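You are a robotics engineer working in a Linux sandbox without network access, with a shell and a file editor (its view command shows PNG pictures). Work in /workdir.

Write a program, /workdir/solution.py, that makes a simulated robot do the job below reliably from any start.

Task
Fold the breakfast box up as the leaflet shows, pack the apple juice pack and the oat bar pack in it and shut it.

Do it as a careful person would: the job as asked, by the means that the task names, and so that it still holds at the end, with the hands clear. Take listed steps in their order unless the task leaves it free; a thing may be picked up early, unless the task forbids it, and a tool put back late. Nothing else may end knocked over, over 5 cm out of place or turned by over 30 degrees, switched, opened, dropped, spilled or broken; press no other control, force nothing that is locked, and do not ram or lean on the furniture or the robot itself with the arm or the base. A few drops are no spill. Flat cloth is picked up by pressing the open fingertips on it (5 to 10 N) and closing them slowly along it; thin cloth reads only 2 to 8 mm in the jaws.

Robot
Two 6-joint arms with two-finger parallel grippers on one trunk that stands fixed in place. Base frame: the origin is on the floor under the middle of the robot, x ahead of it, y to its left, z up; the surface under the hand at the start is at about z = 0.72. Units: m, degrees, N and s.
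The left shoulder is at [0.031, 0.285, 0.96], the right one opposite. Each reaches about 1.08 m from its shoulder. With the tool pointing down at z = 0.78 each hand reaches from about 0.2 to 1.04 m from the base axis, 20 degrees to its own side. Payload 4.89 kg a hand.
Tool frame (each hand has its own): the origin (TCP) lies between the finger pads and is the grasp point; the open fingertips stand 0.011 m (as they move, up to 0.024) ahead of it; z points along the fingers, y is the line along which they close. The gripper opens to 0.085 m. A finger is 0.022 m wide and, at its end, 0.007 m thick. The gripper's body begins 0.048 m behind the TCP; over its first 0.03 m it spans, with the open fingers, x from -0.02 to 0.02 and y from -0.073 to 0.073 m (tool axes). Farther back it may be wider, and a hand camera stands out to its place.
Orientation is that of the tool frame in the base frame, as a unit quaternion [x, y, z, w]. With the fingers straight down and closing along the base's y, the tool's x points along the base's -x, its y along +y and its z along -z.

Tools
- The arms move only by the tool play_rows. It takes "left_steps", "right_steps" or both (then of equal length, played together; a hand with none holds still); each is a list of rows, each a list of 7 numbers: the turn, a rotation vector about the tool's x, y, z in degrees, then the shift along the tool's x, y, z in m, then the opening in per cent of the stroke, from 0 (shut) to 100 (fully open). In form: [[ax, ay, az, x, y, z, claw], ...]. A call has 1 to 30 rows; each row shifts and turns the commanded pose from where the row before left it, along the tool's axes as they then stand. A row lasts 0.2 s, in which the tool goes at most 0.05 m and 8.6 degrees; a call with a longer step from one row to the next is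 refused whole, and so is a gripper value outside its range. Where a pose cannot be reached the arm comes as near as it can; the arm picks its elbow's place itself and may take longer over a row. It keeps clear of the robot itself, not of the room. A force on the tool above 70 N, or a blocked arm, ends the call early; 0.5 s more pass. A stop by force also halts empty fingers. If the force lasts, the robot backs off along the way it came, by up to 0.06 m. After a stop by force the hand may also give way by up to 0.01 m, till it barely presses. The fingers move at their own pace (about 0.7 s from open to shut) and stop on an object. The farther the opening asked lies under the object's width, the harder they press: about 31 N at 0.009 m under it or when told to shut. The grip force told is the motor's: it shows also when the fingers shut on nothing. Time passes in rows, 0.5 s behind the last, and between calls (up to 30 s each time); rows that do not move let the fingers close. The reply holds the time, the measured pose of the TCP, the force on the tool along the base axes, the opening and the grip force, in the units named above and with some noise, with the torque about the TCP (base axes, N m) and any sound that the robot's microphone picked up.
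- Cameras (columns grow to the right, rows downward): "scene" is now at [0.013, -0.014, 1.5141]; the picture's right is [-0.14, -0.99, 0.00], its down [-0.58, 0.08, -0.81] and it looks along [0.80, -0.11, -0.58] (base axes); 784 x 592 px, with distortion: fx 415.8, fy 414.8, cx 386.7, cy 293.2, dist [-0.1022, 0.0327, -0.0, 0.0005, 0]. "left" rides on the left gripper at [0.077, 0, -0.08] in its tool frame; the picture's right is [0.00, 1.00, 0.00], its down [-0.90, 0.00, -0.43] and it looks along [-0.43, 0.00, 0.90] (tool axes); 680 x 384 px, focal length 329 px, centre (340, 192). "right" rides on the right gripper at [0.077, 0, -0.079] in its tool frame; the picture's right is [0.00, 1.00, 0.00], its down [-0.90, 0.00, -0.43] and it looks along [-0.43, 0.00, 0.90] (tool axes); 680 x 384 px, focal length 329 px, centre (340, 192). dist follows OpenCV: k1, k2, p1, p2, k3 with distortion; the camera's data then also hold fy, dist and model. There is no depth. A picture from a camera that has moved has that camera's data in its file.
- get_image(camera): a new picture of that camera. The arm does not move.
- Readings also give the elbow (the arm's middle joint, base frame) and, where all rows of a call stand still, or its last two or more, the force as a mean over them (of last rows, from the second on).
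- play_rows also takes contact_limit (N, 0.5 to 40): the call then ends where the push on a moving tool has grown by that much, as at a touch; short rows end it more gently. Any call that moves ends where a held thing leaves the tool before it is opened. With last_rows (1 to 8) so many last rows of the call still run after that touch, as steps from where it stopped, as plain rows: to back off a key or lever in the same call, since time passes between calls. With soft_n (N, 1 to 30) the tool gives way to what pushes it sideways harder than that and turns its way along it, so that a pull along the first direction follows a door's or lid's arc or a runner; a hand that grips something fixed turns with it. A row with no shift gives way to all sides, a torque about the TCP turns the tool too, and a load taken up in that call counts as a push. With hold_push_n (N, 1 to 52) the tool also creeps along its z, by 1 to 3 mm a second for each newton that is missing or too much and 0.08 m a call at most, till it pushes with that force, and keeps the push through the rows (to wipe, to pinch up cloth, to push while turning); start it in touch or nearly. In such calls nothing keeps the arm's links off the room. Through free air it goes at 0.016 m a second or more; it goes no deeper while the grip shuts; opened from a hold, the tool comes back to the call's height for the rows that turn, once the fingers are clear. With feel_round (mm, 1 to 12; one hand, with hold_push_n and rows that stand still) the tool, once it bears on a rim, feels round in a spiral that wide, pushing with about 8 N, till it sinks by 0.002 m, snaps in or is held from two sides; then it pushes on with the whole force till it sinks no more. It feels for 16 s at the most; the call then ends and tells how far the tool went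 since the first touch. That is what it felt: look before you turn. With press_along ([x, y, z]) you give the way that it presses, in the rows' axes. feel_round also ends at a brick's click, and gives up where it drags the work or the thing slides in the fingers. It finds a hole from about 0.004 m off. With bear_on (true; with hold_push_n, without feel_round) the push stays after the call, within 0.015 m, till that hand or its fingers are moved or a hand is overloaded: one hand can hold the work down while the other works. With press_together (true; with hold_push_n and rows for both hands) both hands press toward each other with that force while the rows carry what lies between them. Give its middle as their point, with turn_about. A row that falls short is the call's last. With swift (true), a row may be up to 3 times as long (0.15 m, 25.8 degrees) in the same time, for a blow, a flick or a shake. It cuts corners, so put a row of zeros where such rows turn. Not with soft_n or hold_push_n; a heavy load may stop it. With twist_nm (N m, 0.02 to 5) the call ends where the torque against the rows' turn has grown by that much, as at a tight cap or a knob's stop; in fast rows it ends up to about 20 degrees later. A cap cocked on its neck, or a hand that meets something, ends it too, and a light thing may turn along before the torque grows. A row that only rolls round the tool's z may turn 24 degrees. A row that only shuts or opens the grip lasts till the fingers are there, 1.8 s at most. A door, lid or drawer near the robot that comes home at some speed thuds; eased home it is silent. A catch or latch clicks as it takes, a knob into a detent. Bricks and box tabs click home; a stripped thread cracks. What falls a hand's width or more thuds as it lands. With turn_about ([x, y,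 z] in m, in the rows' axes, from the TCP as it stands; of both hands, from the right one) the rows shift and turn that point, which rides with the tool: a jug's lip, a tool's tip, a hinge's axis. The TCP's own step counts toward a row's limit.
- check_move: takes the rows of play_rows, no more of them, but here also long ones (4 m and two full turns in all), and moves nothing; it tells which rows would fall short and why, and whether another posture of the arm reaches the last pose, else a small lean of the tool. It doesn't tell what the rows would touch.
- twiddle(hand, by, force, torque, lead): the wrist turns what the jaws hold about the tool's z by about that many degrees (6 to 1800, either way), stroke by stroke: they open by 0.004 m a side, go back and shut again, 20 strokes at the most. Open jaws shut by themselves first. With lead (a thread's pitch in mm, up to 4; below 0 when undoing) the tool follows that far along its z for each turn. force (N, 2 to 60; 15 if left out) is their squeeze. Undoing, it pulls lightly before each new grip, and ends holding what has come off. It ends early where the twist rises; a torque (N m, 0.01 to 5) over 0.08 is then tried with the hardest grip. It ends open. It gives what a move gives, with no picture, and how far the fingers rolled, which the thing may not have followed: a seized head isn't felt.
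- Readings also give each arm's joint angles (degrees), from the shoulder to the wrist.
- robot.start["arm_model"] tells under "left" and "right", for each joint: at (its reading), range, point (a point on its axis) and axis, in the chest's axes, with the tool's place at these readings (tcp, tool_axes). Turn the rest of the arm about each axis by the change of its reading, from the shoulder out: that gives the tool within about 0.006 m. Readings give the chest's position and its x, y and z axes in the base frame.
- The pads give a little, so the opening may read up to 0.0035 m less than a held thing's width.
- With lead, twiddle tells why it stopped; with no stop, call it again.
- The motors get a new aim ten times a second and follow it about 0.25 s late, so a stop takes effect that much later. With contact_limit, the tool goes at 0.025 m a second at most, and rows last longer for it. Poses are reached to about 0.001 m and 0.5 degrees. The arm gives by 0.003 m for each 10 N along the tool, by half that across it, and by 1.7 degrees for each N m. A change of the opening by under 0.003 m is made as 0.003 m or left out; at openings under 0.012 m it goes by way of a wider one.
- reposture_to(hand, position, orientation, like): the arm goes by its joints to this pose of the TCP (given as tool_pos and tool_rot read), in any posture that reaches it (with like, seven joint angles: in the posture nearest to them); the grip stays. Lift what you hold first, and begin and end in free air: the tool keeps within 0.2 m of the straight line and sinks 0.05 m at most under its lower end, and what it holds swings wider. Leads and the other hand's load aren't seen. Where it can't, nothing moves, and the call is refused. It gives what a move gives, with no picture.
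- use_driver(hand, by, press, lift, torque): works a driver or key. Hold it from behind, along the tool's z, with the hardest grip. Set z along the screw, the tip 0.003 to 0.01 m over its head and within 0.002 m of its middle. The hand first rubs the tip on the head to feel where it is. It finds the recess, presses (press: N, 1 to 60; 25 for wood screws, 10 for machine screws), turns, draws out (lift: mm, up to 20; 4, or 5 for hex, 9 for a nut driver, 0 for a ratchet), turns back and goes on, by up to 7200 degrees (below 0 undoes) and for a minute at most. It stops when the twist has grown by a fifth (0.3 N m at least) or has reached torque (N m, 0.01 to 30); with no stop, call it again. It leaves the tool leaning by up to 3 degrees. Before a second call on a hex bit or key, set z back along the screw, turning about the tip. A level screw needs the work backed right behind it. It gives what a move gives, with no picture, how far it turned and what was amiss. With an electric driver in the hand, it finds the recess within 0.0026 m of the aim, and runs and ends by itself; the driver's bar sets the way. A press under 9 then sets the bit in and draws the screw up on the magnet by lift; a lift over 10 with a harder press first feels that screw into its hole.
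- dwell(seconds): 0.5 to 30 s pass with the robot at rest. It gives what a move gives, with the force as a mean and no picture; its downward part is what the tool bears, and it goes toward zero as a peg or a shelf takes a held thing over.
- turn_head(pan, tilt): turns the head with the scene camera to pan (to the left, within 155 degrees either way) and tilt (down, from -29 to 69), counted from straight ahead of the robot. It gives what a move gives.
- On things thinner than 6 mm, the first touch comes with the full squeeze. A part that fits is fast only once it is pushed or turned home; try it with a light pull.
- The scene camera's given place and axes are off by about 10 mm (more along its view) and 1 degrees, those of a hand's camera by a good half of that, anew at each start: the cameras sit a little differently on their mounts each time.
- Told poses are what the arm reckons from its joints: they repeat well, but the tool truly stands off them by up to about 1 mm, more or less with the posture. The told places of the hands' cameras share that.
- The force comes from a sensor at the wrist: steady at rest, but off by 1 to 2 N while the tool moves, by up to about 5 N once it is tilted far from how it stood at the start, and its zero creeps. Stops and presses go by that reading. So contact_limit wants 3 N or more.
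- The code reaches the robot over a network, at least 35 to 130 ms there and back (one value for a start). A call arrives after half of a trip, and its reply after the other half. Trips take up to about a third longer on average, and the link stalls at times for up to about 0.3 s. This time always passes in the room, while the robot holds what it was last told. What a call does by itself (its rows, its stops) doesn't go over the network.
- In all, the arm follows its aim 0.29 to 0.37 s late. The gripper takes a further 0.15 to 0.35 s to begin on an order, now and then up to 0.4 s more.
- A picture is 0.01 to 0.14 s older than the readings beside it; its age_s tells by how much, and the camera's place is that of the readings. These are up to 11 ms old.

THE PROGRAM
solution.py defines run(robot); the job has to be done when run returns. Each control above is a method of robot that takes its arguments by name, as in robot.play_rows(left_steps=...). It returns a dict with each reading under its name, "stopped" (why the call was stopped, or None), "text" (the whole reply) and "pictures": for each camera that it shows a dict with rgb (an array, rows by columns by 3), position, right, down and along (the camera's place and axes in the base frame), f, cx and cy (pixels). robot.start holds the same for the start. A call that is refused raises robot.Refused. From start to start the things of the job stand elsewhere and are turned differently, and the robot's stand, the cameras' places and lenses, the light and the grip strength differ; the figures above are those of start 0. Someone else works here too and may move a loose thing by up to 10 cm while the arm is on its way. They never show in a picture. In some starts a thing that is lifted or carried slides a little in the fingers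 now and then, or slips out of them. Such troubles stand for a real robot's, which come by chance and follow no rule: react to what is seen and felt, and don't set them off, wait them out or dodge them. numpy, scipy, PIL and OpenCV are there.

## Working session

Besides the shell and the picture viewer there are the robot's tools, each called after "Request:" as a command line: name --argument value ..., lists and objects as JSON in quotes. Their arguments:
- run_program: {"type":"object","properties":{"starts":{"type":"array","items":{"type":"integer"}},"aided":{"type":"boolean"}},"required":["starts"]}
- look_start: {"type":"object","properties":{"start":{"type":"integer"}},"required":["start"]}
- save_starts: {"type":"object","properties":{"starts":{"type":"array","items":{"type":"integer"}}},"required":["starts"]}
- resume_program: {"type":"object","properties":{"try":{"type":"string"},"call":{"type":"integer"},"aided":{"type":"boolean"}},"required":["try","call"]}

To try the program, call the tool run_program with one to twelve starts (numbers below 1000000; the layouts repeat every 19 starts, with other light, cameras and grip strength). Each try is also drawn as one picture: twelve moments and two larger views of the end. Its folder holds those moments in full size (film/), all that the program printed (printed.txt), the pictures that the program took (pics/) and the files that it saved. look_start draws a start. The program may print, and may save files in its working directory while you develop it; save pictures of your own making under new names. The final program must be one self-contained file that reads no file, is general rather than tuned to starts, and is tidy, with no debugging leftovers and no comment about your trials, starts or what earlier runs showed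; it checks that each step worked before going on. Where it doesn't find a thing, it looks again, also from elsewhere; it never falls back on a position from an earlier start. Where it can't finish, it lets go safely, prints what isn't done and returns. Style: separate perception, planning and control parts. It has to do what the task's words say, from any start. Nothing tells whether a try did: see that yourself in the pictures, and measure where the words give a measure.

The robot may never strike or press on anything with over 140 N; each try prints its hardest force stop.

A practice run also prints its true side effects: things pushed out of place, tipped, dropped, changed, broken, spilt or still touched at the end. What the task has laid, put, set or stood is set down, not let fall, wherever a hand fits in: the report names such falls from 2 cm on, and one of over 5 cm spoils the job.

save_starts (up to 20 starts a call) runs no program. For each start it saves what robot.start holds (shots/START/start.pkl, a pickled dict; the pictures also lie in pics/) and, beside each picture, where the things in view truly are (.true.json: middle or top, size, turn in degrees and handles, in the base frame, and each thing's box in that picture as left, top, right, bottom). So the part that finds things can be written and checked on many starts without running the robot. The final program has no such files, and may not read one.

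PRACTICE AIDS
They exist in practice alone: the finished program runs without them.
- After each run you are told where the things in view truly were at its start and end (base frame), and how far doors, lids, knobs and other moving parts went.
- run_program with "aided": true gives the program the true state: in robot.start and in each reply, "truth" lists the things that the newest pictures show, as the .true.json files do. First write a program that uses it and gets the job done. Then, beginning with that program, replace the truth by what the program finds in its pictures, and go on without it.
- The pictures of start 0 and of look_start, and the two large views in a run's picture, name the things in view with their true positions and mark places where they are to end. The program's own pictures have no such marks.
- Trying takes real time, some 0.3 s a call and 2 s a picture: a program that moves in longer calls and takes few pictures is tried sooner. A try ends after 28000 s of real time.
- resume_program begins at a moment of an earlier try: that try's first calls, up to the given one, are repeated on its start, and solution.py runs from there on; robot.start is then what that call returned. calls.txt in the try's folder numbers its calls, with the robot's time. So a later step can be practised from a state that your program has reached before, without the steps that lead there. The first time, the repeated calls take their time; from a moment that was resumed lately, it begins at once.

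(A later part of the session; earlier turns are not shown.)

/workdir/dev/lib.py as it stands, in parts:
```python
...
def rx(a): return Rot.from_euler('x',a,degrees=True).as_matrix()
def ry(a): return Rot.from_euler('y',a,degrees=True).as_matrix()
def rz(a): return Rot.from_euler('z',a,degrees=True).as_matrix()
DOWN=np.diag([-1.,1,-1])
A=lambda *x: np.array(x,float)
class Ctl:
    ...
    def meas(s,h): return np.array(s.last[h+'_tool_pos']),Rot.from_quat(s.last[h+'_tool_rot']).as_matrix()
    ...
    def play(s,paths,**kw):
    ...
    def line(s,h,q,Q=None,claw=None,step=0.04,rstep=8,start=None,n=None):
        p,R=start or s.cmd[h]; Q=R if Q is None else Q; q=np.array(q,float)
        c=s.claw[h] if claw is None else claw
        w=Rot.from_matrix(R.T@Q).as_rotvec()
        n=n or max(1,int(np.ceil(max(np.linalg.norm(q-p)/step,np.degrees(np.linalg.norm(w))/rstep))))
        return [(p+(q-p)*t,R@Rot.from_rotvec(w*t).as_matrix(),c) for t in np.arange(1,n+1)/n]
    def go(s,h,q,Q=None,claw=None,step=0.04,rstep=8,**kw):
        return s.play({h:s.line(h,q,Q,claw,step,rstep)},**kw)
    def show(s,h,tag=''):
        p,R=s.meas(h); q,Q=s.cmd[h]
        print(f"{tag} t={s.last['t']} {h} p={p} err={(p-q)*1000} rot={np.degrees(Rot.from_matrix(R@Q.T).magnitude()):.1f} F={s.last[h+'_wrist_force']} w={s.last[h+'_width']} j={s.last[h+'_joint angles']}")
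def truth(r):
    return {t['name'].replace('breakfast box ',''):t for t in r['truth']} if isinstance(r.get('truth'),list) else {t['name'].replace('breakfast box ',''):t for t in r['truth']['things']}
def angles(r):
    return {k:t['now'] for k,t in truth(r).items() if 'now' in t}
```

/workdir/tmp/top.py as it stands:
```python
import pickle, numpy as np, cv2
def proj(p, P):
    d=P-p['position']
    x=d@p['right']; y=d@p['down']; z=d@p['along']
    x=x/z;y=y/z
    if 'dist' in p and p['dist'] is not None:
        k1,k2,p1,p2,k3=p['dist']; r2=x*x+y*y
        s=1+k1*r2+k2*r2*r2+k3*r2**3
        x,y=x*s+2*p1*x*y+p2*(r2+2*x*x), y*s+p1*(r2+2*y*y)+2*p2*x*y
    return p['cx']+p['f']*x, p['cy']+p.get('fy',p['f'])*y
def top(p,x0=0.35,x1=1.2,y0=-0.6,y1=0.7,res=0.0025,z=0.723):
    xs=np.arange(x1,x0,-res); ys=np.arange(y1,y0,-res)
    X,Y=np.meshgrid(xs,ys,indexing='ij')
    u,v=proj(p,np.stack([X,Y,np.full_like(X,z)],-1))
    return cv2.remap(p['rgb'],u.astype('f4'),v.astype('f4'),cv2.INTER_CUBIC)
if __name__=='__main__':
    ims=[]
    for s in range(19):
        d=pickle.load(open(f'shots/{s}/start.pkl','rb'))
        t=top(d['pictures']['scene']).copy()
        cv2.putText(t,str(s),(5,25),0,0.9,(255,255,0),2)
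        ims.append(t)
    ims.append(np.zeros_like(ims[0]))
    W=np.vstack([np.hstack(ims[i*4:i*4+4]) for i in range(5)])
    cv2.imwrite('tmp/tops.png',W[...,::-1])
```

Request:
run_program --starts '[17]' --aided true

```text
start 17: the program ran to its end; ended at 45 s after 30 calls; force stops 0; side effects: togo is still touched; picture: runs/003_start17/film.png
truly, at the start (base frame, m): breakfast box middle [0.597, 0.054, 0.721], turned -90.0 degrees; apple juice pack middle [0.688, 0.334, 0.736], turned 81.0 degrees; breakfast box inside top [0.601, 0.054, 0.723], turned -90.0 degrees; oat bar pack middle [0.837, -0.156, 0.729], turned 22.0 degrees; green hopper middle [0.64, 0.515, 0.767], turned -83.0 degrees; breakfast box right inner wall middle [0.596, -0.149, 0.721], turned to 0.0 degrees (shut 90.0, open 0.0); breakfast box right wall top middle [0.596, -0.112, 0.721], turned to 0.0 degrees (shut 90.0, open 0.0); hopper lid middle [0.535, 0.5, 0.733], turned -80.0 degrees; breakfast box left inner wall middle [0.598, 0.257, 0.721], turned to 0.0 degrees (shut 90.0, open 0.0); breakfast box right outer wall middle [0.596, -0.074, 0.721], turned to -0.0 degrees (shut 90.0, open 0.0); chute middle [0.63, 0.62, 0.762], turned -85.0 degrees; breakfast box left wall top middle [0.598, 0.22, 0.721], turned to 0.0 degrees (shut 90.0, open 0.0); breakfast box right back ear middle [0.688, -0.063, 0.721], turned to 0.0 degrees (shut 90.0, open 0.0); breakfast box right front ear middle [0.504, -0.062, 0.721], turned to -0.0 degrees (shut 90.0, open 0.0); paddle wheel middle [0.531, 0.603, 0.738], turned 8.0 degrees; breakfast box left outer wall middle [0.598, 0.182, 0.721], turned to -0.0 degrees (shut 90.0, open 0.0)
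truly, at the end (base frame, m): breakfast box middle [0.598, 0.054, 0.722], turned -90.0 degrees; apple juice pack middle [0.688, 0.334, 0.736], turned 81.0 degrees; breakfast box inside top [0.602, 0.054, 0.723], turned -90.0 degrees; oat bar pack middle [0.837, -0.156, 0.729], turned 22.0 degrees; breakfast box back wall middle [0.692, 0.053, 0.721], turned to -0.0 degrees (shut 90.0, open 0.0); breakfast box right wall top middle [0.597, -0.112, 0.722], turned to -0.0 degrees (shut 90.0, open 0.0); breakfast box front wall middle [0.505, 0.054, 0.722], turned to 0.0 degrees (shut 90.0, open 0.0); breakfast box right inner wall middle [0.597, -0.15, 0.722], turned to -0.0 degrees (shut 90.0, open 0.0); breakfast box right outer wall middle [0.597, -0.074, 0.722], turned to 0.0 degrees (shut 90.0, open 0.0); breakfast box left outer wall middle [0.599, 0.182, 0.722], turned to 0.0 degrees (shut 90.0, open 0.0); breakfast box right back ear middle [0.689, -0.063, 0.722], turned to 0.0 degrees (shut 90.0, open 0.0); breakfast box right front ear middle [0.505, -0.062, 0.722], turned to 0.0 degrees (shut 90.0, open 0.0); breakfast box left back ear middle [0.691, 0.169, 0.722], turned to 0.0 degrees (shut 90.0, open 0.0); breakfast box left front ear middle [0.506, 0.17, 0.722], turned to 0.0 degrees (shut 90.0, open 0.0); breakfast box left wall top middle [0.599, 0.219, 0.722], turned to -0.0 degrees (shut 90.0, open 0.0); breakfast box lid middle [0.783, 0.053, 0.722], turned to 0.0 degrees (shut 90.0, open 0.0)
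truly, parts that move: breakfast box right inner wall turns from 90 (shut) to 0 (open) degrees: 0 at the start, 0 to 0 on the way, -0 at the end; breakfast box right wall top turns from 90 (shut) to 0 (open) degrees: 0 at the start, 0 to 0 on the way, -0 at the end; breakfast box left inner wall turns from 90 (shut) to 0 (open) degrees: 0 at the start, 0 to 0 on the way, -0 at the end; breakfast box right outer wall turns from 90 (shut) to 0 (open) degrees: -0 at the start, -0 to -0 on the way, 0 at the end; breakfast box left wall top turns from 90 (shut) to 0 (open) degrees: 0 at the start, 0 to 0 on the way, -0 at the end; breakfast box right back ear turns from 90 (shut) to 0 (open) degrees: 0 at the start, 0 to 0 on the way, 0 at the end; breakfast box right front ear turns from 90 (shut) to 0 (open) degrees: -0 at the start, -0 to -0 on the way, 0 at the end; breakfast box left outer wall turns from 90 (shut) to 0 (open) degrees: -0 at the start, -0 to -0 on the way, 0 at the end
 right p=[ 0.6    -0.2999  0.7437] err=[0.1 0.  2.9] rot=0.0 F=[-1.0, 0.2, 8.0] w=0.0 j=[-1.5, 32.6, 0.0, 115.4, 148.1, 89.9, -1.5]
 t=21.8 right p=[ 0.6    -0.2999  0.7437] err=[0.1 0.  3.9] rot=0.0 F=[-1.6, -0.1, 10.5] w=0.0 j=[-1.5, 32.6, 0.0, 115.4, 148.1, 89.9, -1.5]
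 t=22.7 right p=[ 0.6    -0.2999  0.7437] err=[0.1 0.  2.9] rot=0.0 F=[-0.7, -0.1, 7.7] w=0.0 j=[-1.5, 32.6, 0.0, 115.4, 148.1, 89.9, -1.5]
 t=23.6 right p=[ 0.6    -0.2999  0.7437] err=[0.1 0.  1.9] rot=0.0 F=[-0.2, -0.1, 5.1] w=0.0 j=[-1.5, 32.6, 0.0, 115.4, 148.1, 89.9, -1.5]
 t=24.5 right p=[ 0.6    -0.2999  0.7437] err=[0.1 0.  0.9] rot=0.0 F=[0.5, 0.1, 3.1] w=0.0 j=[-1.5, 32.6, 0.0, 115.5, 148.1, 89.9, -1.5]
 t=25.4 right p=[ 0.6    -0.2999  0.7438] err=[0.1 0.  0. ] rot=0.0 F=[0.6, 0.4, 0.5] w=0.0 j=[-1.5, 32.6, 0.0, 115.5, 148.2, 89.9, -1.5]
 t=26.4 right p=[ 0.5998 -0.2999  0.7446] err=[-0.1  0.  -0.2] rot=0.1 F=[0.7, 0.2, -0.2] w=0.0 j=[-1.5, 32.4, 0.0, 115.5, 148.1, 89.9, -1.5]
 t=27.3 right p=[ 0.5999 -0.3     0.7458] err=[ 0.  -0.1  0. ] rot=0.1 F=[0.6, 0.6, -0.3] w=0.0 j=[-1.5, 32.3, 0.0, 115.5, 148.0, 89.9, -1.5]
 t=28.2 right p=[ 0.5999 -0.2997  0.7469] err=[0.  0.2 0.1] rot=0.1 F=[0.5, 0.6, -0.2] w=0.0 j=[-1.5, 32.2, 0.0, 115.5, 147.8, 89.9, -1.5]
 t=29.2 right p=[ 0.6    -0.2997  0.7479] err=[0.1 0.2 0.1] rot=0.1 F=[0.3, -0.1, -0.4] w=0.0 j=[-1.5, 32.0, 0.0, 115.5, 147.7, 89.9, -1.5]
 t=30.8 right p=[ 0.6    -0.2996  0.7797] err=[ 0.   0.4 -0.3] rot=0.3 F=[-0.2, -0.3, -0.1] w=0.0853 j=[-1.5, 28.2, 0.0, 114.6, 142.6, 89.9, -1.4]
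  STOP stopped in row 28 (right hand): the force on the tool changed by as much as was asked; the commanded pose now lies on the row's line, as far along as the tool got
 t=37.0 right p=[ 0.6002 -0.2994  0.7308] err=[0. 0. 0.] rot=0.0 F=[-0.1, 0.4, 1.1] w=0.0853 j=[-1.4, 34.3, 0.0, 115.3, 149.4, 90.0, -1.4]
 t=37.9 right p=[ 0.6002 -0.2994  0.7307] err=[0.  0.  0.9] rot=0.2 F=[-0.4, -0.1, 3.1] w=0.0853 j=[-1.4, 34.3, 0.0, 115.3, 149.5, 90.0, -1.4]
 t=38.8 right p=[ 0.6002 -0.2994  0.7307] err=[0.  0.  1.9] rot=0.2 F=[-1.6, -0.3, 5.5] w=0.0853 j=[-1.4, 34.3, 0.0, 115.3, 149.6, 90.0, -1.4]
 t=39.8 right p=[ 0.6002 -0.2994  0.7307] err=[0.  0.  2.9] rot=0.2 F=[-2.3, -0.3, 8.0] w=0.0855 j=[-1.4, 34.3, 0.0, 115.3, 149.6, 90.0, -1.4]
 t=45.0 right p=[ 0.5995 -0.1199  0.8197] err=[-0.5  0.1 -0.3] rot=0.3 F=[1.8, 2.0, 2.0] w=0.0853 j=[-4.7, 36.3, 0.0, 116.4, 144.8, 30.3, 80.7]
dict_keys(['stopped', 'text', 'taken', 'truth', 'pictures'])
70.85120058059692
```

```bash
cd /workdir && head -c 7000 runs/003_start17/printed.txt; ls runs/003_start17/pics
```

```text
/workdir/runs/003_start17 ['.link', 'solution.py', 'printed.txt', 'pics']
dict_keys(['stopped', 'text', 't', 'left_tool_pos', 'left_tool_rot', 'left_wrist_force', 'left_moment', 'left_width', 'left_gripper_force', 'left_joint angles', 'left_elbow', 'right_tool_pos', 'right_tool_rot', 'right_wrist_force', 'right_moment', 'right_width', 'right_gripper_force', 'right_joint angles', 'right_elbow', 'chest position', 'chest axes', 'head pan, tilt', 'truth', 'pictures', 'arm_model'])
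[{'name': 'breakfast box', 'centre': [0.597, 0.054, 0.721], 'size': [0.186, 0.118, 0.003], 'yaw': -90.0, 'tilt': 0, 'foot_top_z': [0.72, 0.723]}, {'name': 'apple juice pack', 'centre': [0.688, 0.334, 0.736], 'size': [0.088, 0.047, 0.032], 'yaw': 81.0, 'tilt': 0, 'foot_top_z': [0.72, 0.752]}]
 t=2.9 left p=[0.6005 0.0534 0.7997] err=[ 0.5 -0.6 -0.3] rot=0.3 F=[-0.4, 0.4, 0.2] w=0.0 j=[22.2, 35.8, 0.0, 96.3, 131.9, 89.9, 22.3]
dict_keys(['stopped', 'text', 't', 'left_tool_pos', 'left_tool_rot', 'left_wrist_force', 'left_moment', 'left_width', 'left_gripper_force', 'left_joint angles', 'left_elbow', 'right_tool_pos', 'right_tool_rot', 'right_wrist_force', 'right_moment', 'right_width', 'right_gripper_force', 'right_joint angles', 'right_elbow', "left joints allow a turn about the tool's z of", 'chest position', 'chest axes', 'head pan, tilt', 'truth', 'pictures']) dict_keys([]) True 1.96626877784729
t: 2.9
left_tool_pos: [0.6005, 0.0534, 0.7997]
left_tool_rot: [0.0, 1.0, -0.001, -0.002]
left_wrist_force: [-0.4, 0.4, 0.2]
left_moment: [-0.06, -0.04, -0.02]
left_width: 0.0
left_gripper_force: 16.7
left_joint angles: [22.2, 35.8, 0.0, 96.3, 131.9, 89.9, 22.3]
left_elbow: [0.2871, 0.3191, 1.3049]
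right_tool_pos: [0.5995, -0.2364, 0.9696]
right_tool_rot: [0.001, 1.0, 0.0, 0.0]
right_wrist_force: [0.4, -0.2, 0.0]
right_moment: [0.03, 0.05, -0.01]
right_width: 0.0853
right_gripper_force: 0.1
right_joint angles: [5.2, 13.2, 0.0, 101.2, 114.4, 90.0, 5.3]
right_elbow: [0.156, -0.404, 1.3739]
left joints allow a turn about the tool's z of: [190.0, -150.0]
chest position: [-0.0002, -0.0002, 0.9602]
chest axes: [[1.0, -0.0001, 0.0], [0.0001, 1.0, 0.0], [0.0, 0.0, 1.0]]
head pan, tilt: [5.9, 47.9]
 t=4.0 left p=[0.6    0.0536 0.7547] err=[ 0.  -0.4 -0.3] rot=0.3 F=[-0.3, 0.3, 0.2] w=0.0 j=[22.2, 40.0, 0.0, 97.3, 137.2, 89.8, 22.2]
  STOP stopped in row 7 (left hand): the force on the tool changed by as much as was asked; the commanded pose now lies on the row's line, as far along as the tool got
 t=6.0 left p=[0.6    0.0541 0.7466] err=[0. 0. 0.] rot=0.0 F=[-0.2, 0.1, 0.7] w=0.0 j=[22.2, 40.8, 0.0, 97.5, 138.2, 89.8, 22.2]
t: 6.0
left_tool_pos: [0.6, 0.0541, 0.7466]
left_tool_rot: [0.0, 1.0, -0.001, -0.001]
left_wrist_force: [-0.2, 0.1, 0.7]
left_moment: [-0.07, -0.06, 0.0]
left_width: 0.0
left_gripper_force: 22.2
left_joint angles: [22.2, 40.8, 0.0, 97.5, 138.2, 89.8, 22.2]
left_elbow: [0.315, 0.3091, 1.2822]
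right_tool_pos: [0.5996, -0.2361, 0.9697]
right_tool_rot: [0.0, 1.0, 0.0, 0.0]
right_wrist_force: [0.4, -0.1, -0.6]
right_moment: [0.02, 0.06, -0.01]
right_width: 0.0853
right_gripper_force: 0.1
right_joint angles: [5.2, 13.2, 0.0, 101.2, 114.4, 90.0, 5.3]
right_elbow: [0.156, -0.404, 1.3739]
left joints allow a turn about the tool's z of: [190.0, -150.0]
chest position: [-0.0002, -0.0001, 0.9602]
chest axes: [[1.0, 0.0, 0.0], [0.0, 1.0, 0.0], [0.0, 0.0, 1.0]]
head pan, tilt: [5.9, 47.9]
stopped in row 7 (left hand): the force on the tool changed by as much as was asked; the commanded pose now lies on the row's line, as far along as the tool got
 t=6.9 left p=[0.6    0.0541 0.7465] err=[0.  0.  0.9] rot=0.0 F=[-0.5, 0.2, 2.4] w=0.0 j=[22.2, 40.9, 0.0, 97.5, 138.2, 89.8, 22.2]
 t=7.8 left p=[0.6    0.0541 0.7465] err=[0.  0.  1.9] rot=0.0 F=[-1.6, 0.8, 5.1] w=0.0 j=[22.2, 40.9, 0.0, 97.5, 138.3, 89.8, 22.2]
 t=8.9 left p=[0.6    0.0541 0.7464] err=[0.  0.  2.8] rot=0.0 F=[-1.7, 1.2, 7.3] w=0.0 j=[22.2, 40.9, 0.0, 97.5, 138.3, 89.9, 22.2]
 t=9.8 left p=[0.6    0.0541 0.7464] err=[0.  0.  3.8] rot=0.0 F=[-2.3, 1.6, 9.9] w=0.0 j=[22.2, 40.9, 0.0, 97.5, 138.3, 89.9, 22.2]
 t=11.4 left p=[0.6    0.0541 0.7464] err=[0.  0.  3.8] rot=0.0 F=[-2.5, 1.5, 9.6] w=0.0 j=[22.2, 40.9, 0.0, 97.5, 138.3, 89.9, 22.2]
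 t=13.3 right p=[ 0.5997 -0.2996  0.7805] err=[-0.3  0.4  0.5] rot=0.3 F=[0.6, 0.0, 0.6] w=0.0 j=[-1.5, 28.1, 0.0, 114.9, 143.1, 89.8, -1.5]
  STOP stopped in row 20 (right hand): the force on the tool changed by as much as was asked; the commanded pose now lies on the row's line, as far along as the tool got
 t=18.1 right p=[ 0.5999 -0.2999  0.7438] err=[0. 0. 0.] rot=0.0 F=[0.8, 0.5, 0.3] w=0.0 j=[-1.5, 32.5, 0.0, 115.5, 148.2, 89.9, -1.5]
 t=19.0 right p=[ 0.6    -0.2999  0.7437] err=[0.1 0.  0.9] rot=0.0 F=[0.8, 0.1, 2.7] w=0.0 j=[-1.5, 32.6, 0.0, 115.5, 148.2, 89.9, -1.5]
 t=19.9 right p=[ 0.6    -0.2999  0.7437] err=[0.1 0.  1.9] rot=0.0 F=[-0.2, 0.3, 5.0] w=0.0 j=[-1.5, 32.6, 0.0, 115.5, 148.1, 89.9, -1.5]
 t=20.9 right p=[ 0.6    -0.2999  0.7437] err=[0.1 0.  2.9] rot=0.0 F=[-1.0, 0.2, 8.0] w=0.0 j=[-1.5, 32.6, 0.0, 115.4, 148.1, 89.9, -1.5]
 t=21.8 right p=[ 0.6    -0.2999  0.7437] err=[0.1 0.  3.9] rot=0.0 F=[-1.6, -0.1, 10.5] w=0.0 j=[-1.5, 32.6, 0.0, 115.4, 148.1, 89.9, -1.5]
 t=22.7 right p=[ 0.6    -0.2999  0.7437] err=[0.1 0.  2.9] rot=0.0 F=[-0.7, -0.1, 7.7] w=0.0 j=[-1.5, 32.6, 0.0, 115.4, 148.1, 89.9, -1.5]
 t=23.6 right p=[ 0.6    -0.2999  0.7437] err=[0.1 0.  1.9] rot=0.0 F=[-0.2, -0.1, 5.1] w=0.0 j=[-1.5, 32.6, 0.0, 115.4, 148.1, 89.9, -1.5]
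 t=24.5 right p=[ 0.6    -0.2999  0.7437] err=[0.1 0.  0.9] rot=0.0 F=[0.5, 0.1, 3.1] w=0.0 j=[-1.5, 32.6, 0.0, 115.5, 148.1, 89.9, -1.5]
 t=25.4 right p=[ 0.6    -0.2999  0.7438] err=[0.1 0.  0. ] rot=0.0 F=[0.6, 0.4, 0.5] w=0.0 j=[-1.5, 32.6, 0.0, 115.5, 148.2, 89.9, -1.5]
 t=26.4 right p=[ 0.5998 -0.2999  0.7446] err=[-0.1  0.  -0.2] rot=0.1 F=[0.7, 0.2, -0.2] w=0.0 j=[-1.5, 32.4, 0.0, 115.5, 148.1, 89.9, -1.5]
 t=27.3 right p=[ 0.5999 -0.3     0.7458] err=[ 0.  -0.1  0. ] rot=0.1 F=[0.6, 0.6, -0.3] w=0.0 j=[-1.5, 32.3, 0.0, 115.5, 148.0, 89.9, -1.5]
 t=28.2 right p=[ 0.5999 -0.2997  0.7469] err=[0.  0.2 0.1] rot=0.1 F=[0.5, 0.6, -0.2] w=0.0 j=[-1.5, 32.2, 0.0, 115.5, 147.8, 89.9, -1.5]
 t=29.2 right p=[ 0.6    -0.2997  0.7479] err=[0.1 0.2 0.1] rot=0.1 F=[0.3, -0.1, -0.4] w=0.0 j=[-1.5, 32.0, 0.0, 115.5, 147.7, 89.9, -1.5]
 t=30.8 right p=[ 0.6    -0.2996  0.7797] err=[ 0.   0.4 -0.3] rot=0.3 F=[-0.2, -0.3, -0.1] w=0.0853 j=[-1.5, 28.2, 0.0, 114.6, 142.6, 89.9, -1.4]
  STOP stopped in row 28 (right hand): the force on the tool changed by as much as was asked; the commanded pose now lies on the row's line, as far along as the tool got
 t=37.0 right p=[ 0.6002 -0.2994  0.7308] err=[0. 0. 0.] rot=0.0 F=[-0.1, 0.4, 1.1] w=0.0853 j=[-1.4, 34.3, 0.0, 115.3, 149.4, 90.0, -1.4]
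 t=37.9 right p=[ 0.6002 -0.2994  0.7307] err=[0.  0.  0.9] rot=0.2 F=[-0.4, -0.1, 3.1] w=0.0853 j=[-1.4, 34.3, 0.0, 115.3, 149.5, 90.0, -1.4]
 t=38.8 right p=[ 0.6002 -0.2994  0.7307000_left.json
000_left.png
000_right.json
000_right.png
000_scene.json
000_scene.png
037_right.json
037_right.png
```

```bash
cd /workdir && python3 -c "
from PIL import Image
im=Image.open(f'runs/003_start17/pics/037_right.png').rotate(180); im.resize((1360,768),Image.LANCZOS).save(f'tmp/a.png')
"; cat runs/003_start17/pics/037_right.json
```

```text
{"position": [0.5988, -0.1503, 0.9267], "right": [1.0, 0.0007, 0.0033], "down": [0.0025, -0.8232, -0.5677], "along": [0.0023, 0.5677, -0.8232], "f": 329.2, "cx": 340.0, "cy": 192.0, "age_s": 0.027}
```

View /workdir/tmp/a.png

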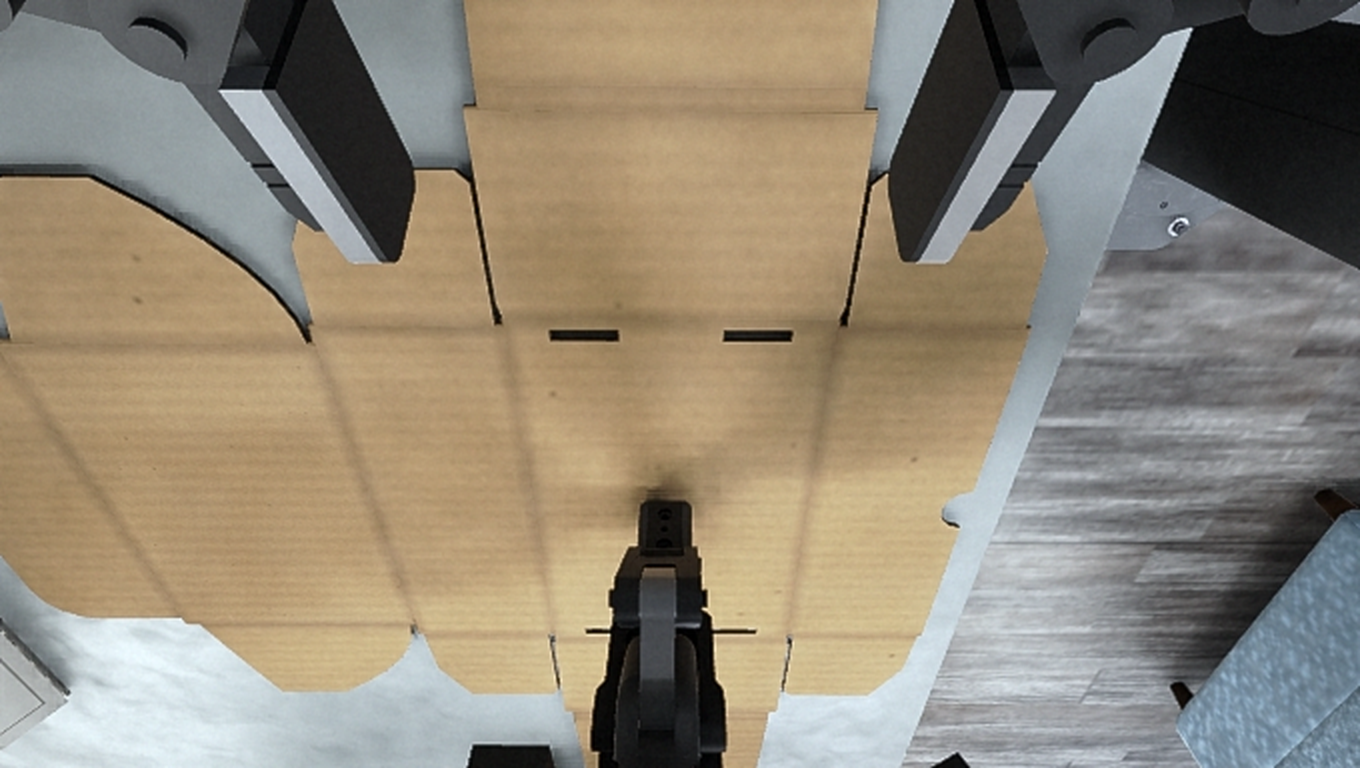

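```bash
cd /workdir && cat > solution.py <<'EOF'
import sys,os,time,pickle
sys.path.insert(0,'/workdir/dev')
from lib import *
def run(robot):
    c=Ctl(robot)
    out=[]
    def snap(tag):
        r=robot.get_image(camera='right'); out.append((tag,c.meas('left'),c.last['left_width'],r['pictures']['right']))
    Rr=rx(100)@rz(-90)@DOWN
    c.play({'left':c.line('left',[0.6,0.15,0.92],rz(90)@DOWN,claw=0),'right':c.line('right',[0.6,-0.12,0.95],Rr)})
    c.show('left'); c.show('right'); snap('closed')
    c.go('left',[0.6,0.15,0.92],claw=50); c.last=robot.dwell(seconds=1); snap('half')
    c.go('left',[0.6,0.15,0.92],claw=100); c.last=robot.dwell(seconds=1); snap('open')
    c.go('left',[0.6,0.15,0.92],DOWN,claw=0); snap('side')
    c.go('left',[0.6,0.15,0.92],rz(-90)@DOWN,claw=0); snap('back')
    pickle.dump(out,open('sil.pkl','wb'))
EOF
```

```text
(no output)
```

Request:
run_program --starts '[17]'

```text
start 17: the program ran to its end; ended at 18 s after 12 calls; force stops 0; side effects: none; picture: runs/004_start17/film.png
truly, at the start (base frame, m): breakfast box middle [0.597, 0.054, 0.721], turned -90.0 degrees; apple juice pack middle [0.688, 0.334, 0.736], turned 81.0 degrees; breakfast box inside top [0.601, 0.054, 0.723], turned -90.0 degrees; oat bar pack middle [0.837, -0.156, 0.729], turned 22.0 degrees; green hopper middle [0.64, 0.515, 0.767], turned -83.0 degrees; breakfast box right inner wall middle [0.596, -0.149, 0.721], turned to 0.0 degrees (shut 90.0, open 0.0); breakfast box right wall top middle [0.596, -0.112, 0.721], turned to 0.0 degrees (shut 90.0, open 0.0); hopper lid middle [0.535, 0.5, 0.733], turned -80.0 degrees; breakfast box left inner wall middle [0.598, 0.257, 0.721], turned to 0.0 degrees (shut 90.0,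 open 0.0); breakfast box right outer wall middle [0.596, -0.074, 0.721], turned to -0.0 degrees (shut 90.0, open 0.0); chute middle [0.63, 0.62, 0.762], turned -85.0 degrees; breakfast box left wall top middle [0.598, 0.22, 0.721], turned to 0.0 degrees (shut 90.0, open 0.0); breakfast box right back ear middle [0.688, -0.063, 0.721], turned to 0.0 degrees (shut 90.0, open 0.0); breakfast box right front ear middle [0.504, -0.062, 0.721], turned to -0.0 degrees (shut 90.0, open 0.0); paddle wheel middle [0.531, 0.603, 0.738], turned 8.0 degrees; breakfast box left outer wall middle [0.598, 0.182, 0.721], turned to -0.0 degrees (shut 90.0, open 0.0)
truly, at the end (base frame, m): breakfast box middle [0.597, 0.054, 0.721], turned -90.0 degrees; apple juice pack middle [0.688, 0.334, 0.736], turned 81.0 degrees; breakfast box inside top [0.601, 0.054, 0.723], turned -90.0 degrees; oat bar pack middle [0.837, -0.156, 0.729], turned 22.0 degrees; breakfast box left outer wall middle [0.598, 0.182, 0.721], turned to -0.0 degrees (shut 90.0, open 0.0); breakfast box left wall top middle [0.598, 0.22, 0.721], turned to 0.0 degrees (shut 90.0, open 0.0); breakfast box left back ear middle [0.69, 0.17, 0.721], turned to 0.0 degrees (shut 90.0, open 0.0); breakfast box left front ear middle [0.505, 0.171, 0.721], turned to -0.0 degrees (shut 90.0, open 0.0); breakfast box left inner wall middle [0.598, 0.257, 0.721], turned to 0.0 degrees (shut 90.0, open 0.0); breakfast box right wall top middle [0.596, -0.112, 0.721], turned to 0.0 degrees (shut 90.0, open 0.0); breakfast box right inner wall middle [0.596, -0.149, 0.721], turned to 0.0 degrees (shut 90.0, open 0.0); breakfast box right outer wall middle [0.596, -0.074, 0.721], turned to -0.0 degrees (shut 90.0, open 0.0);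 breakfast box back wall middle [0.691, 0.053, 0.721], turned to -0.0 degrees (shut 90.0, open 0.0); breakfast box front wall middle [0.504, 0.055, 0.721], turned to 0.0 degrees (shut 90.0, open 0.0); breakfast box right back ear middle [0.688, -0.063, 0.721], turned to 0.0 degrees (shut 90.0, open 0.0); breakfast box right front ear middle [0.504, -0.062, 0.721], turned to -0.0 degrees (shut 90.0, open 0.0)
truly, parts that move: breakfast box right inner wall turns from 90 (shut) to 0 (open) degrees: 0 at the start, 0 to 0 on the way, 0 at the end; breakfast box right wall top turns from 90 (shut) to 0 (open) degrees: 0 at the start, 0 to 0 on the way, 0 at the end; breakfast box left inner wall turns from 90 (shut) to 0 (open) degrees: 0 at the start, 0 to 0 on the way, 0 at the end; breakfast box right outer wall turns from 90 (shut) to 0 (open) degrees: -0 at the start, -0 to -0 on the way, -0 at the end; breakfast box left wall top turns from 90 (shut) to 0 (open) degrees: 0 at the start, 0 to 0 on the way, 0 at the end; breakfast box right back ear turns from 90 (shut) to 0 (open) degrees: 0 at the start, 0 to 0 on the way, 0 at the end; breakfast box right front ear turns from 90 (shut) to 0 (open) degrees: -0 at the start, -0 to -0 on the way, -0 at the end; breakfast box left outer wall turns from 90 (shut) to 0 (open) degrees: -0 at the start, -0 to -0 on the way, -0 at the end
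 t=4.1 left p=[0.6005 0.1503 0.9194] err=[ 0.5  0.3 -0.6] rot=0.4 F=[-0.3, 0.1, -0.4] w=0.0 j=[13.7, 20.7, 0.0, 99.2, 119.6, 90.1, 103.7]
 t=4.1 right p=[ 0.6004 -0.12    0.9501] err=[0.4 0.  0.1] rot=0.5 F=[3.0, 2.7, 3.8] w=0.0853 j=[-7.8, 48.9, 0.0, 84.4, -9.1, 12.3, -51.4]
```

```bash
cd /workdir && cat > tmp/sil.py <<'EOF'
import pickle,numpy as np,cv2,sys
sys.path.insert(0,'tmp')
from top import proj
out=pickle.load(open('runs/004_start17/sil.pkl','rb'))
ims=[]
for tag,(p,R),w,pic in out:
    ax=0 if tag=='side' else 1
    res=0.0004
    a=np.arange(-0.11,0.13,res) if tag=='side' else np.arange(-0.09,0.09,res); z=np.arange(-0.2,0.04,res)
    Z,Aa=np.meshgrid(z,a,indexing='ij')
    P=p+Z[...,None]*R[:,2]+Aa[...,None]*R[:,ax]
    u,v=proj(pic,P)
    im=cv2.remap(pic['rgb'],u.astype('f4'),v.astype('f4'),cv2.INTER_CUBIC)
    im=(255*(im/255.)**0.6).astype('u1').copy()
    for k in np.arange(-0.2,0.2,0.02):
        x=int((k-a[0])/res); y=int((k-z[0])/res)
        cv2.line(im,(x,0),(x,1000),(255,0,0),1); cv2.line(im,(0,y),(1000,y),(255,0,0),1)
        cv2.putText(im,f'{k*1000:.0f}',(x,12),0,0.4,(0,0,255),1); cv2.putText(im,f'{k*1000:.0f}',(0,y),0,0.4,(0,0,255),1)
    ims.append(im); print(tag,w)
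a=np.hstack(ims[:3]); b=np.hstack(ims[3:]); b=np.pad(b,((0,0),(0,a.shape[1]-b.shape[1]),(0,0)))
cv2.imwrite('tmp/a.png',np.vstack([a,b])[...,::-1])
EOF
python3 tmp/sil.py
```

```text
closed 0.0
half 0.0425
open 0.0848
side 0.0
back 0.0
```

View /workdir/tmp/a.png

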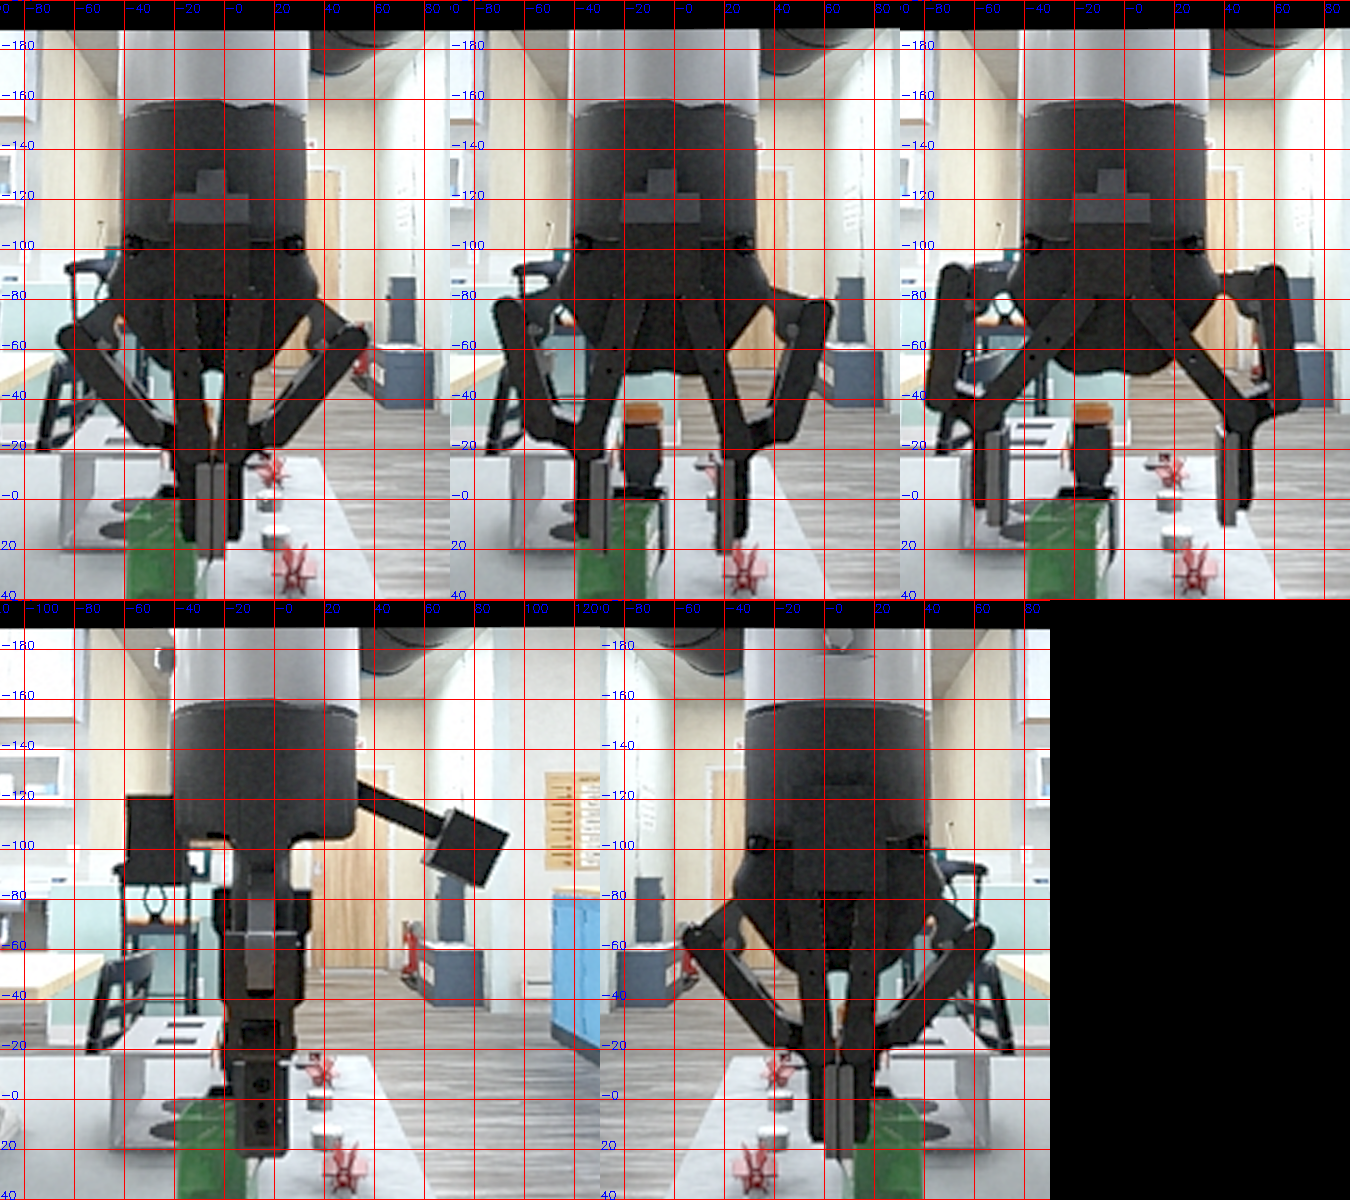

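```bash
cd /workdir && cat >> dev/lib.py <<'EOF'
TIP=0.0237
def ori(z,x):
    z=np.array(z,float); z/=np.linalg.norm(z); x=np.array(x,float); x=x-z*(x@z); x/=np.linalg.norm(x)
    return np.column_stack([x,np.cross(z,x),z])
class Box:
    def __init__(s,c,yaw): s.o=A(c[0],c[1],0.72); s.R=rz(yaw)
    def p(s,*v): return s.o+s.R@A(*v)
    def pose(s,pt,R,tool=(0,0,TIP)):
        Q=s.R@R; return s.o+s.R@A(*pt)-Q@A(*tool),Q
    def inv(s,p): return s.R.T@(A(*p)-s.o)
def truebox(r):
    T=truth(r); b=T['breakfast box']; yaw=b['yaw']
    if 'left inner wall' in T and 'right inner wall' in T and abs(T['left outer wall']['now'])<2:
        v=A(*T['right inner wall']['handles'][0])-T['left inner wall']['handles'][0]; yaw=np.degrees(np.arctan2(v[1],v[0]))
    return Box(b['centre'],yaw)
def tshow(r):
    b=truth(r).get('breakfast box',{})
    print('   box',b.get('centre'),b.get('yaw'),b.get('tilt'),{''.join(w[0] for w in k.split()):round(v) for k,v in angles(r).items()})
EOF
cat > solution.py <<'EOF'
import sys,os,time,pickle
sys.path.insert(0,'/workdir/dev')
from lib import *
def run(robot):
    c=Ctl(robot)
    B=truebox(robot.start); print(B.o,B.R)
    D=ori([0,0,-1],[0,-1,0])   # box frame: camera to the front
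    RL=ry(-35)@ori([0,0,-1],[-1,0,0])
    c.play({'left':c.line('left',*B.pose([-0.05,0.0,0.04],RL),claw=0),'right':c.line('right',*B.pose([0.05,-0.15,0.05],D),claw=0)})
    c.show('left'); c.show('right'); tshow(c.last)
    c.go('left',*B.pose([-0.05,0.0,0.013],RL))
    c.go('left',*B.pose([-0.05,0.0,0.0],RL),step=0.002,contact_limit=4); c.show('left')
    c.go('left',c.cmd['left'][0]+[0,0,-0.004]); c.show('left')
    c.go('right',*B.pose([0.05,-0.145,0.0008],D)); c.show('right')
    F=(-0.011,0,TIP)
    c.go('right',*B.pose([0.05,-0.122,0.0008],D,F),step=0.001,contact_limit=3); c.show('right'); tshow(c.last)
    y0=B.inv(c.cmd['right'][0]+c.cmd['right'][1]@A(*F))[1]; print('edge',y0)
    L=-y0-0.059
    def pt(th,r,dz=0): return [0.05,-0.059-r*np.cos(np.radians(th)),0.0008+r*np.sin(np.radians(th))+dz]
    def arc(t0,t1,r0,r1,dz0=0,dz1=0):
        n=max(2,int(abs(t1-t0)/4))
        c.play({'right':[(*B.pose(pt(t,r,dz),D,F),0) for t,r,dz in zip(np.linspace(t0,t1,n+1)[1:],np.linspace(r0,r1,n+1)[1:],np.linspace(dz0,dz1,n+1)[1:])]})
        c.show('right',f'th={t1}'); tshow(c.last)
    c.go('right',*B.pose(pt(0,L-0.001),D,F)); c.show('right'); tshow(c.last)
    arc(0,8,L-0.001,L-0.001)
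    arc(8,20,L-0.001,L-0.001)
    r=robot.get_image(camera='scene'); tshow(r)
    arc(20,45,L-0.001,L-0.003,0,-0.008)
    arc(45,90,L-0.003,L-0.005,-0.008,-0.008)
    r=robot.get_image(camera='scene'); tshow(r)
    arc(90,45,L-0.005,L-0.003,-0.008,-0.008)
    c.last=robot.dwell(seconds=3); tshow(c.last)
    r=robot.get_image(camera='scene'); tshow(r)
    r=robot.get_image(camera='right'); tshow(r)
EOF
```

```text
(no output)
```

Request:
run_program --starts '[17]' --aided true

```text
start 17: the program ran to its end; ended at 25 s after 17 calls; force stops 0; side effects: togo is still touched; picture: runs/005_start17/film.png
truly, at the start (base frame, m): breakfast box middle [0.597, 0.054, 0.721], turned -90.0 degrees; apple juice pack middle [0.688, 0.334, 0.736], turned 81.0 degrees; breakfast box inside top [0.601, 0.054, 0.723], turned -90.0 degrees; oat bar pack middle [0.837, -0.156, 0.729], turned 22.0 degrees; green hopper middle [0.64, 0.515, 0.767], turned -83.0 degrees; breakfast box right inner wall middle [0.596, -0.149, 0.721], turned to 0.0 degrees (shut 90.0, open 0.0); breakfast box right wall top middle [0.596, -0.112, 0.721], turned to 0.0 degrees (shut 90.0, open 0.0); hopper lid middle [0.535, 0.5, 0.733], turned -80.0 degrees; breakfast box left inner wall middle [0.598, 0.257, 0.721], turned to 0.0 degrees (shut 90.0, open 0.0); breakfast box right outer wall middle [0.596, -0.074, 0.721], turned to -0.0 degrees (shut 90.0, open 0.0); chute middle [0.63, 0.62, 0.762], turned -85.0 degrees; breakfast box left wall top middle [0.598, 0.22, 0.721], turned to 0.0 degrees (shut 90.0, open 0.0); breakfast box right back ear middle [0.688, -0.063, 0.721], turned to 0.0 degrees (shut 90.0, open 0.0); breakfast box right front ear middle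 [0.504, -0.062, 0.721], turned to -0.0 degrees (shut 90.0, open 0.0); paddle wheel middle [0.531, 0.603, 0.738], turned 8.0 degrees; breakfast box left outer wall middle [0.598, 0.182, 0.721], turned to -0.0 degrees (shut 90.0, open 0.0)
truly, at the end (base frame, m): breakfast box middle [0.598, 0.054, 0.721], turned -90.0 degrees; apple juice pack middle [0.688, 0.334, 0.736], turned 81.0 degrees; oat bar pack middle [0.837, -0.156, 0.729], turned 22.0 degrees; breakfast box left outer wall middle [0.598, 0.182, 0.722], turned to 0.0 degrees (shut 90.0, open 0.0); breakfast box front wall middle [0.505, 0.054, 0.722], turned to 0.0 degrees (shut 90.0, open 0.0); breakfast box right front ear middle [0.506, -0.062, 0.722], turned to 0.0 degrees (shut 90.0, open 0.0); breakfast box left wall top middle [0.598, 0.22, 0.722], turned to -0.0 degrees (shut 90.0, open 0.0); breakfast box left front ear middle [0.506, 0.171, 0.722], turned to 0.0 degrees (shut 90.0, open 0.0); breakfast box left back ear middle [0.69, 0.171, 0.722], turned to 0.0 degrees (shut 90.0, open 0.0); breakfast box back wall middle [0.692, 0.054, 0.721], turned to -0.0 degrees (shut 90.0, open 0.0); breakfast box left inner wall middle [0.598, 0.257, 0.722], turned to -0.0 degrees (shut 90.0, open 0.0); breakfast box right outer wall middle [0.598, -0.074, 0.721], turned to -0.0 degrees (shut 90.0, open 0.0); breakfast box right wall top middle [0.598, -0.112, 0.721], turned to 0.0 degrees (shut 90.0, open 0.0); breakfast box left lid wing middle [0.783, 0.162, 0.722], turned to 0.0 degrees (shut 90.0, open 0.0); breakfast box lid middle [0.783, 0.054, 0.721], turned to 0.0 degrees (shut 90.0, open 0.0); breakfast box right inner wall middle [0.598, -0.149, 0.721], turned to -0.0 degrees (shut 90.0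, open 0.0)
truly, parts that move: breakfast box right inner wall turns from 90 (shut) to 0 (open) degrees: 0 at the start, 0 to 0 on the way, -0 at the end; breakfast box right wall top turns from 90 (shut) to 0 (open) degrees: 0 at the start, 0 to 0 on the way, 0 at the end; breakfast box left inner wall turns from 90 (shut) to 0 (open) degrees: 0 at the start, 0 to 0 on the way, -0 at the end; breakfast box right outer wall turns from 90 (shut) to 0 (open) degrees: -0 at the start, -0 to -0 on the way, -0 at the end; breakfast box left wall top turns from 90 (shut) to 0 (open) degrees: 0 at the start, 0 to 0 on the way, -0 at the end; breakfast box right back ear turns from 90 (shut) to 0 (open) degrees: 0 at the start, 0 to 0 on the way, 0 at the end; breakfast box right front ear turns from 90 (shut) to 0 (open) degrees: -0 at the start, -0 to -0 on the way, 0 at the end; breakfast box left outer wall turns from 90 (shut) to 0 (open) degrees: -0 at the start, -0 to -0 on the way, 0 at the end
10.0, 144.7, 90.1, 33.6]
   box [0.598, 0.054, 0.721] -90.0 0 {'low': 0, 'fw': 0, 'rfe': 0, 'lwt': 0, 'lfe': 0, 'lbe': 0, 'bw': 0, 'liw': 0, 'row': 0, 'rwt': 0, 'llw': 0, 'l': 0}
th=8 t=12.2 right p=[0.4603 0.0045 0.7541] err=[ 0.2918 -0.0977  0.2154] rot=0.3 F=[0.2, 0.2, -0.9] w=0.0 j=[33.4, 33.9, 0.0, 109.9, 143.6, 90.1, 33.5]
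   box [0.598, 0.054, 0.722] -90.0 0 {'low': 0, 'fw': 0, 'rfe': 0, 'lwt': 0, 'lfe': 0, 'lbe': 0, 'bw': 0, 'liw': 0, 'row': 0, 'rwt': 0, 'llw': 0, 'l': 0}
th=20 t=13.5 right p=[0.4631 0.0048 0.7672] err=[-0.3186  0.2172 -0.3627] rot=0.3 F=[-0.1, -0.1, -0.6] w=0.0 j=[33.3, 32.6, 0.0, 109.3, 141.7, 90.1, 33.4]
   box [0.598, 0.054, 0.721] -90.0 0 {'low': 0, 'fw': 0, 'rfe': 0, 'lwt': 0, 'lfe': 0, 'lbe': 0, 'bw': 0, 'liw': 0, 'row': 0, 'rwt': 0, 'llw': 0, 'l': 0}
   box [0.598, 0.054, 0.721] -90.0 0 {'low': 0, 'fw': 0, 'rfe': 0, 'lwt': 0, 'lfe': 0, 'lbe': 0, 'bw': 0, 'liw': 0, 'row': 0, 'rwt': 0, 'llw': 0, 'l': 0}
th=45 t=15.6 right p=[0.4802 0.0045 0.7825] err=[-0.3161 -0.0082 -0.2667] rot=0.4 F=[-0.4, -0.1, 0.2] w=0.0 j=[32.4, 32.0, 0.0, 106.8, 138.6, 90.1, 32.5]
   box [0.598, 0.054, 0.721] -90.0 0 {'low': 0, 'fw': 0, 'rfe': 0, 'lwt': 0, 'lfe': 0, 'lbe': 0, 'bw': 0, 'liw': 0, 'row': 0, 'rwt': 0, 'llw': 0, 'l': 0}
th=90 t=18.4 right p=[0.5261 0.004  0.8004] err=[-0.6823 -0.3062  0.469 ] rot=0.4 F=[-0.3, 0.7, 0.3] w=0.0 j=[30.0, 33.5, 0.0, 100.4, 133.6, 90.1, 30.1]
   box [0.598, 0.054, 0.721] -90.0 0 {'low': 0, 'fw': 0, 'rfe': 0, 'lwt': 0, 'lfe': 0, 'lbe': 0, 'bw': 0, 'row': 0, 'liw': 0, 'rwt': 0, 'riw': 0, 'llw': 0}
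   box [0.598, 0.054, 0.721] -90.0 0 {'low': 0, 'fw': 0, 'rfe': 0, 'lwt': 0, 'lfe': 0, 'lbe': 0, 'bw': 0, 'row': 0, 'liw': 0, 'rwt': 0, 'riw': 0, 'llw': 0}
th=45 t=21.5 right p=[0.4803 0.0051 0.7825] err=[-0.2161  0.5918 -0.2667] rot=0.3 F=[0.1, -0.3, 0.9] w=0.0 j=[32.4, 32.1, 0.0, 106.8, 138.6, 90.1, 32.5]
   box [0.598, 0.054, 0.721] -90.0 0 {'low': 0, 'fw': 0, 'rfe': 0, 'lwt': 0, 'lfe': 0, 'lbe': 0, 'bw': 0, 'liw': 0, 'row': 0, 'rwt': 0, 'llw': 0, 'l': 0}
   box [0.598, 0.054, 0.721] -90.0 0 {'low': 0, 'fw': 0, 'rfe': 0, 'lwt': 0, 'lfe': 0, 'lbe': 0, 'bw': 0, 'liw': 0, 'row': 0, 'rwt': 0, 'llw': 0, 'l': 0}
   box [0.598, 0.054, 0.721] -90.0 0 {'low': 0, 'fw': 0, 'rfe': 0, 'lwt': 0, 'lfe': 0, 'lbe': 0, 'bw': 0, 'liw': 0, 'row': 0, 'rwt': 0, 'llw': 0, 'l': 0}
   box [0.598, 0.054, 0.721] -90.0 0 {'low': 0, 'fw': 0, 'rfe': 0, 'lwt': 0, 'lfe': 0, 'lbe': 0, 'bw': 0, 'liw': 0, 'row': 0, 'rwt': 0, 'llw': 0, 'l': 0, 'riw': 0}
```

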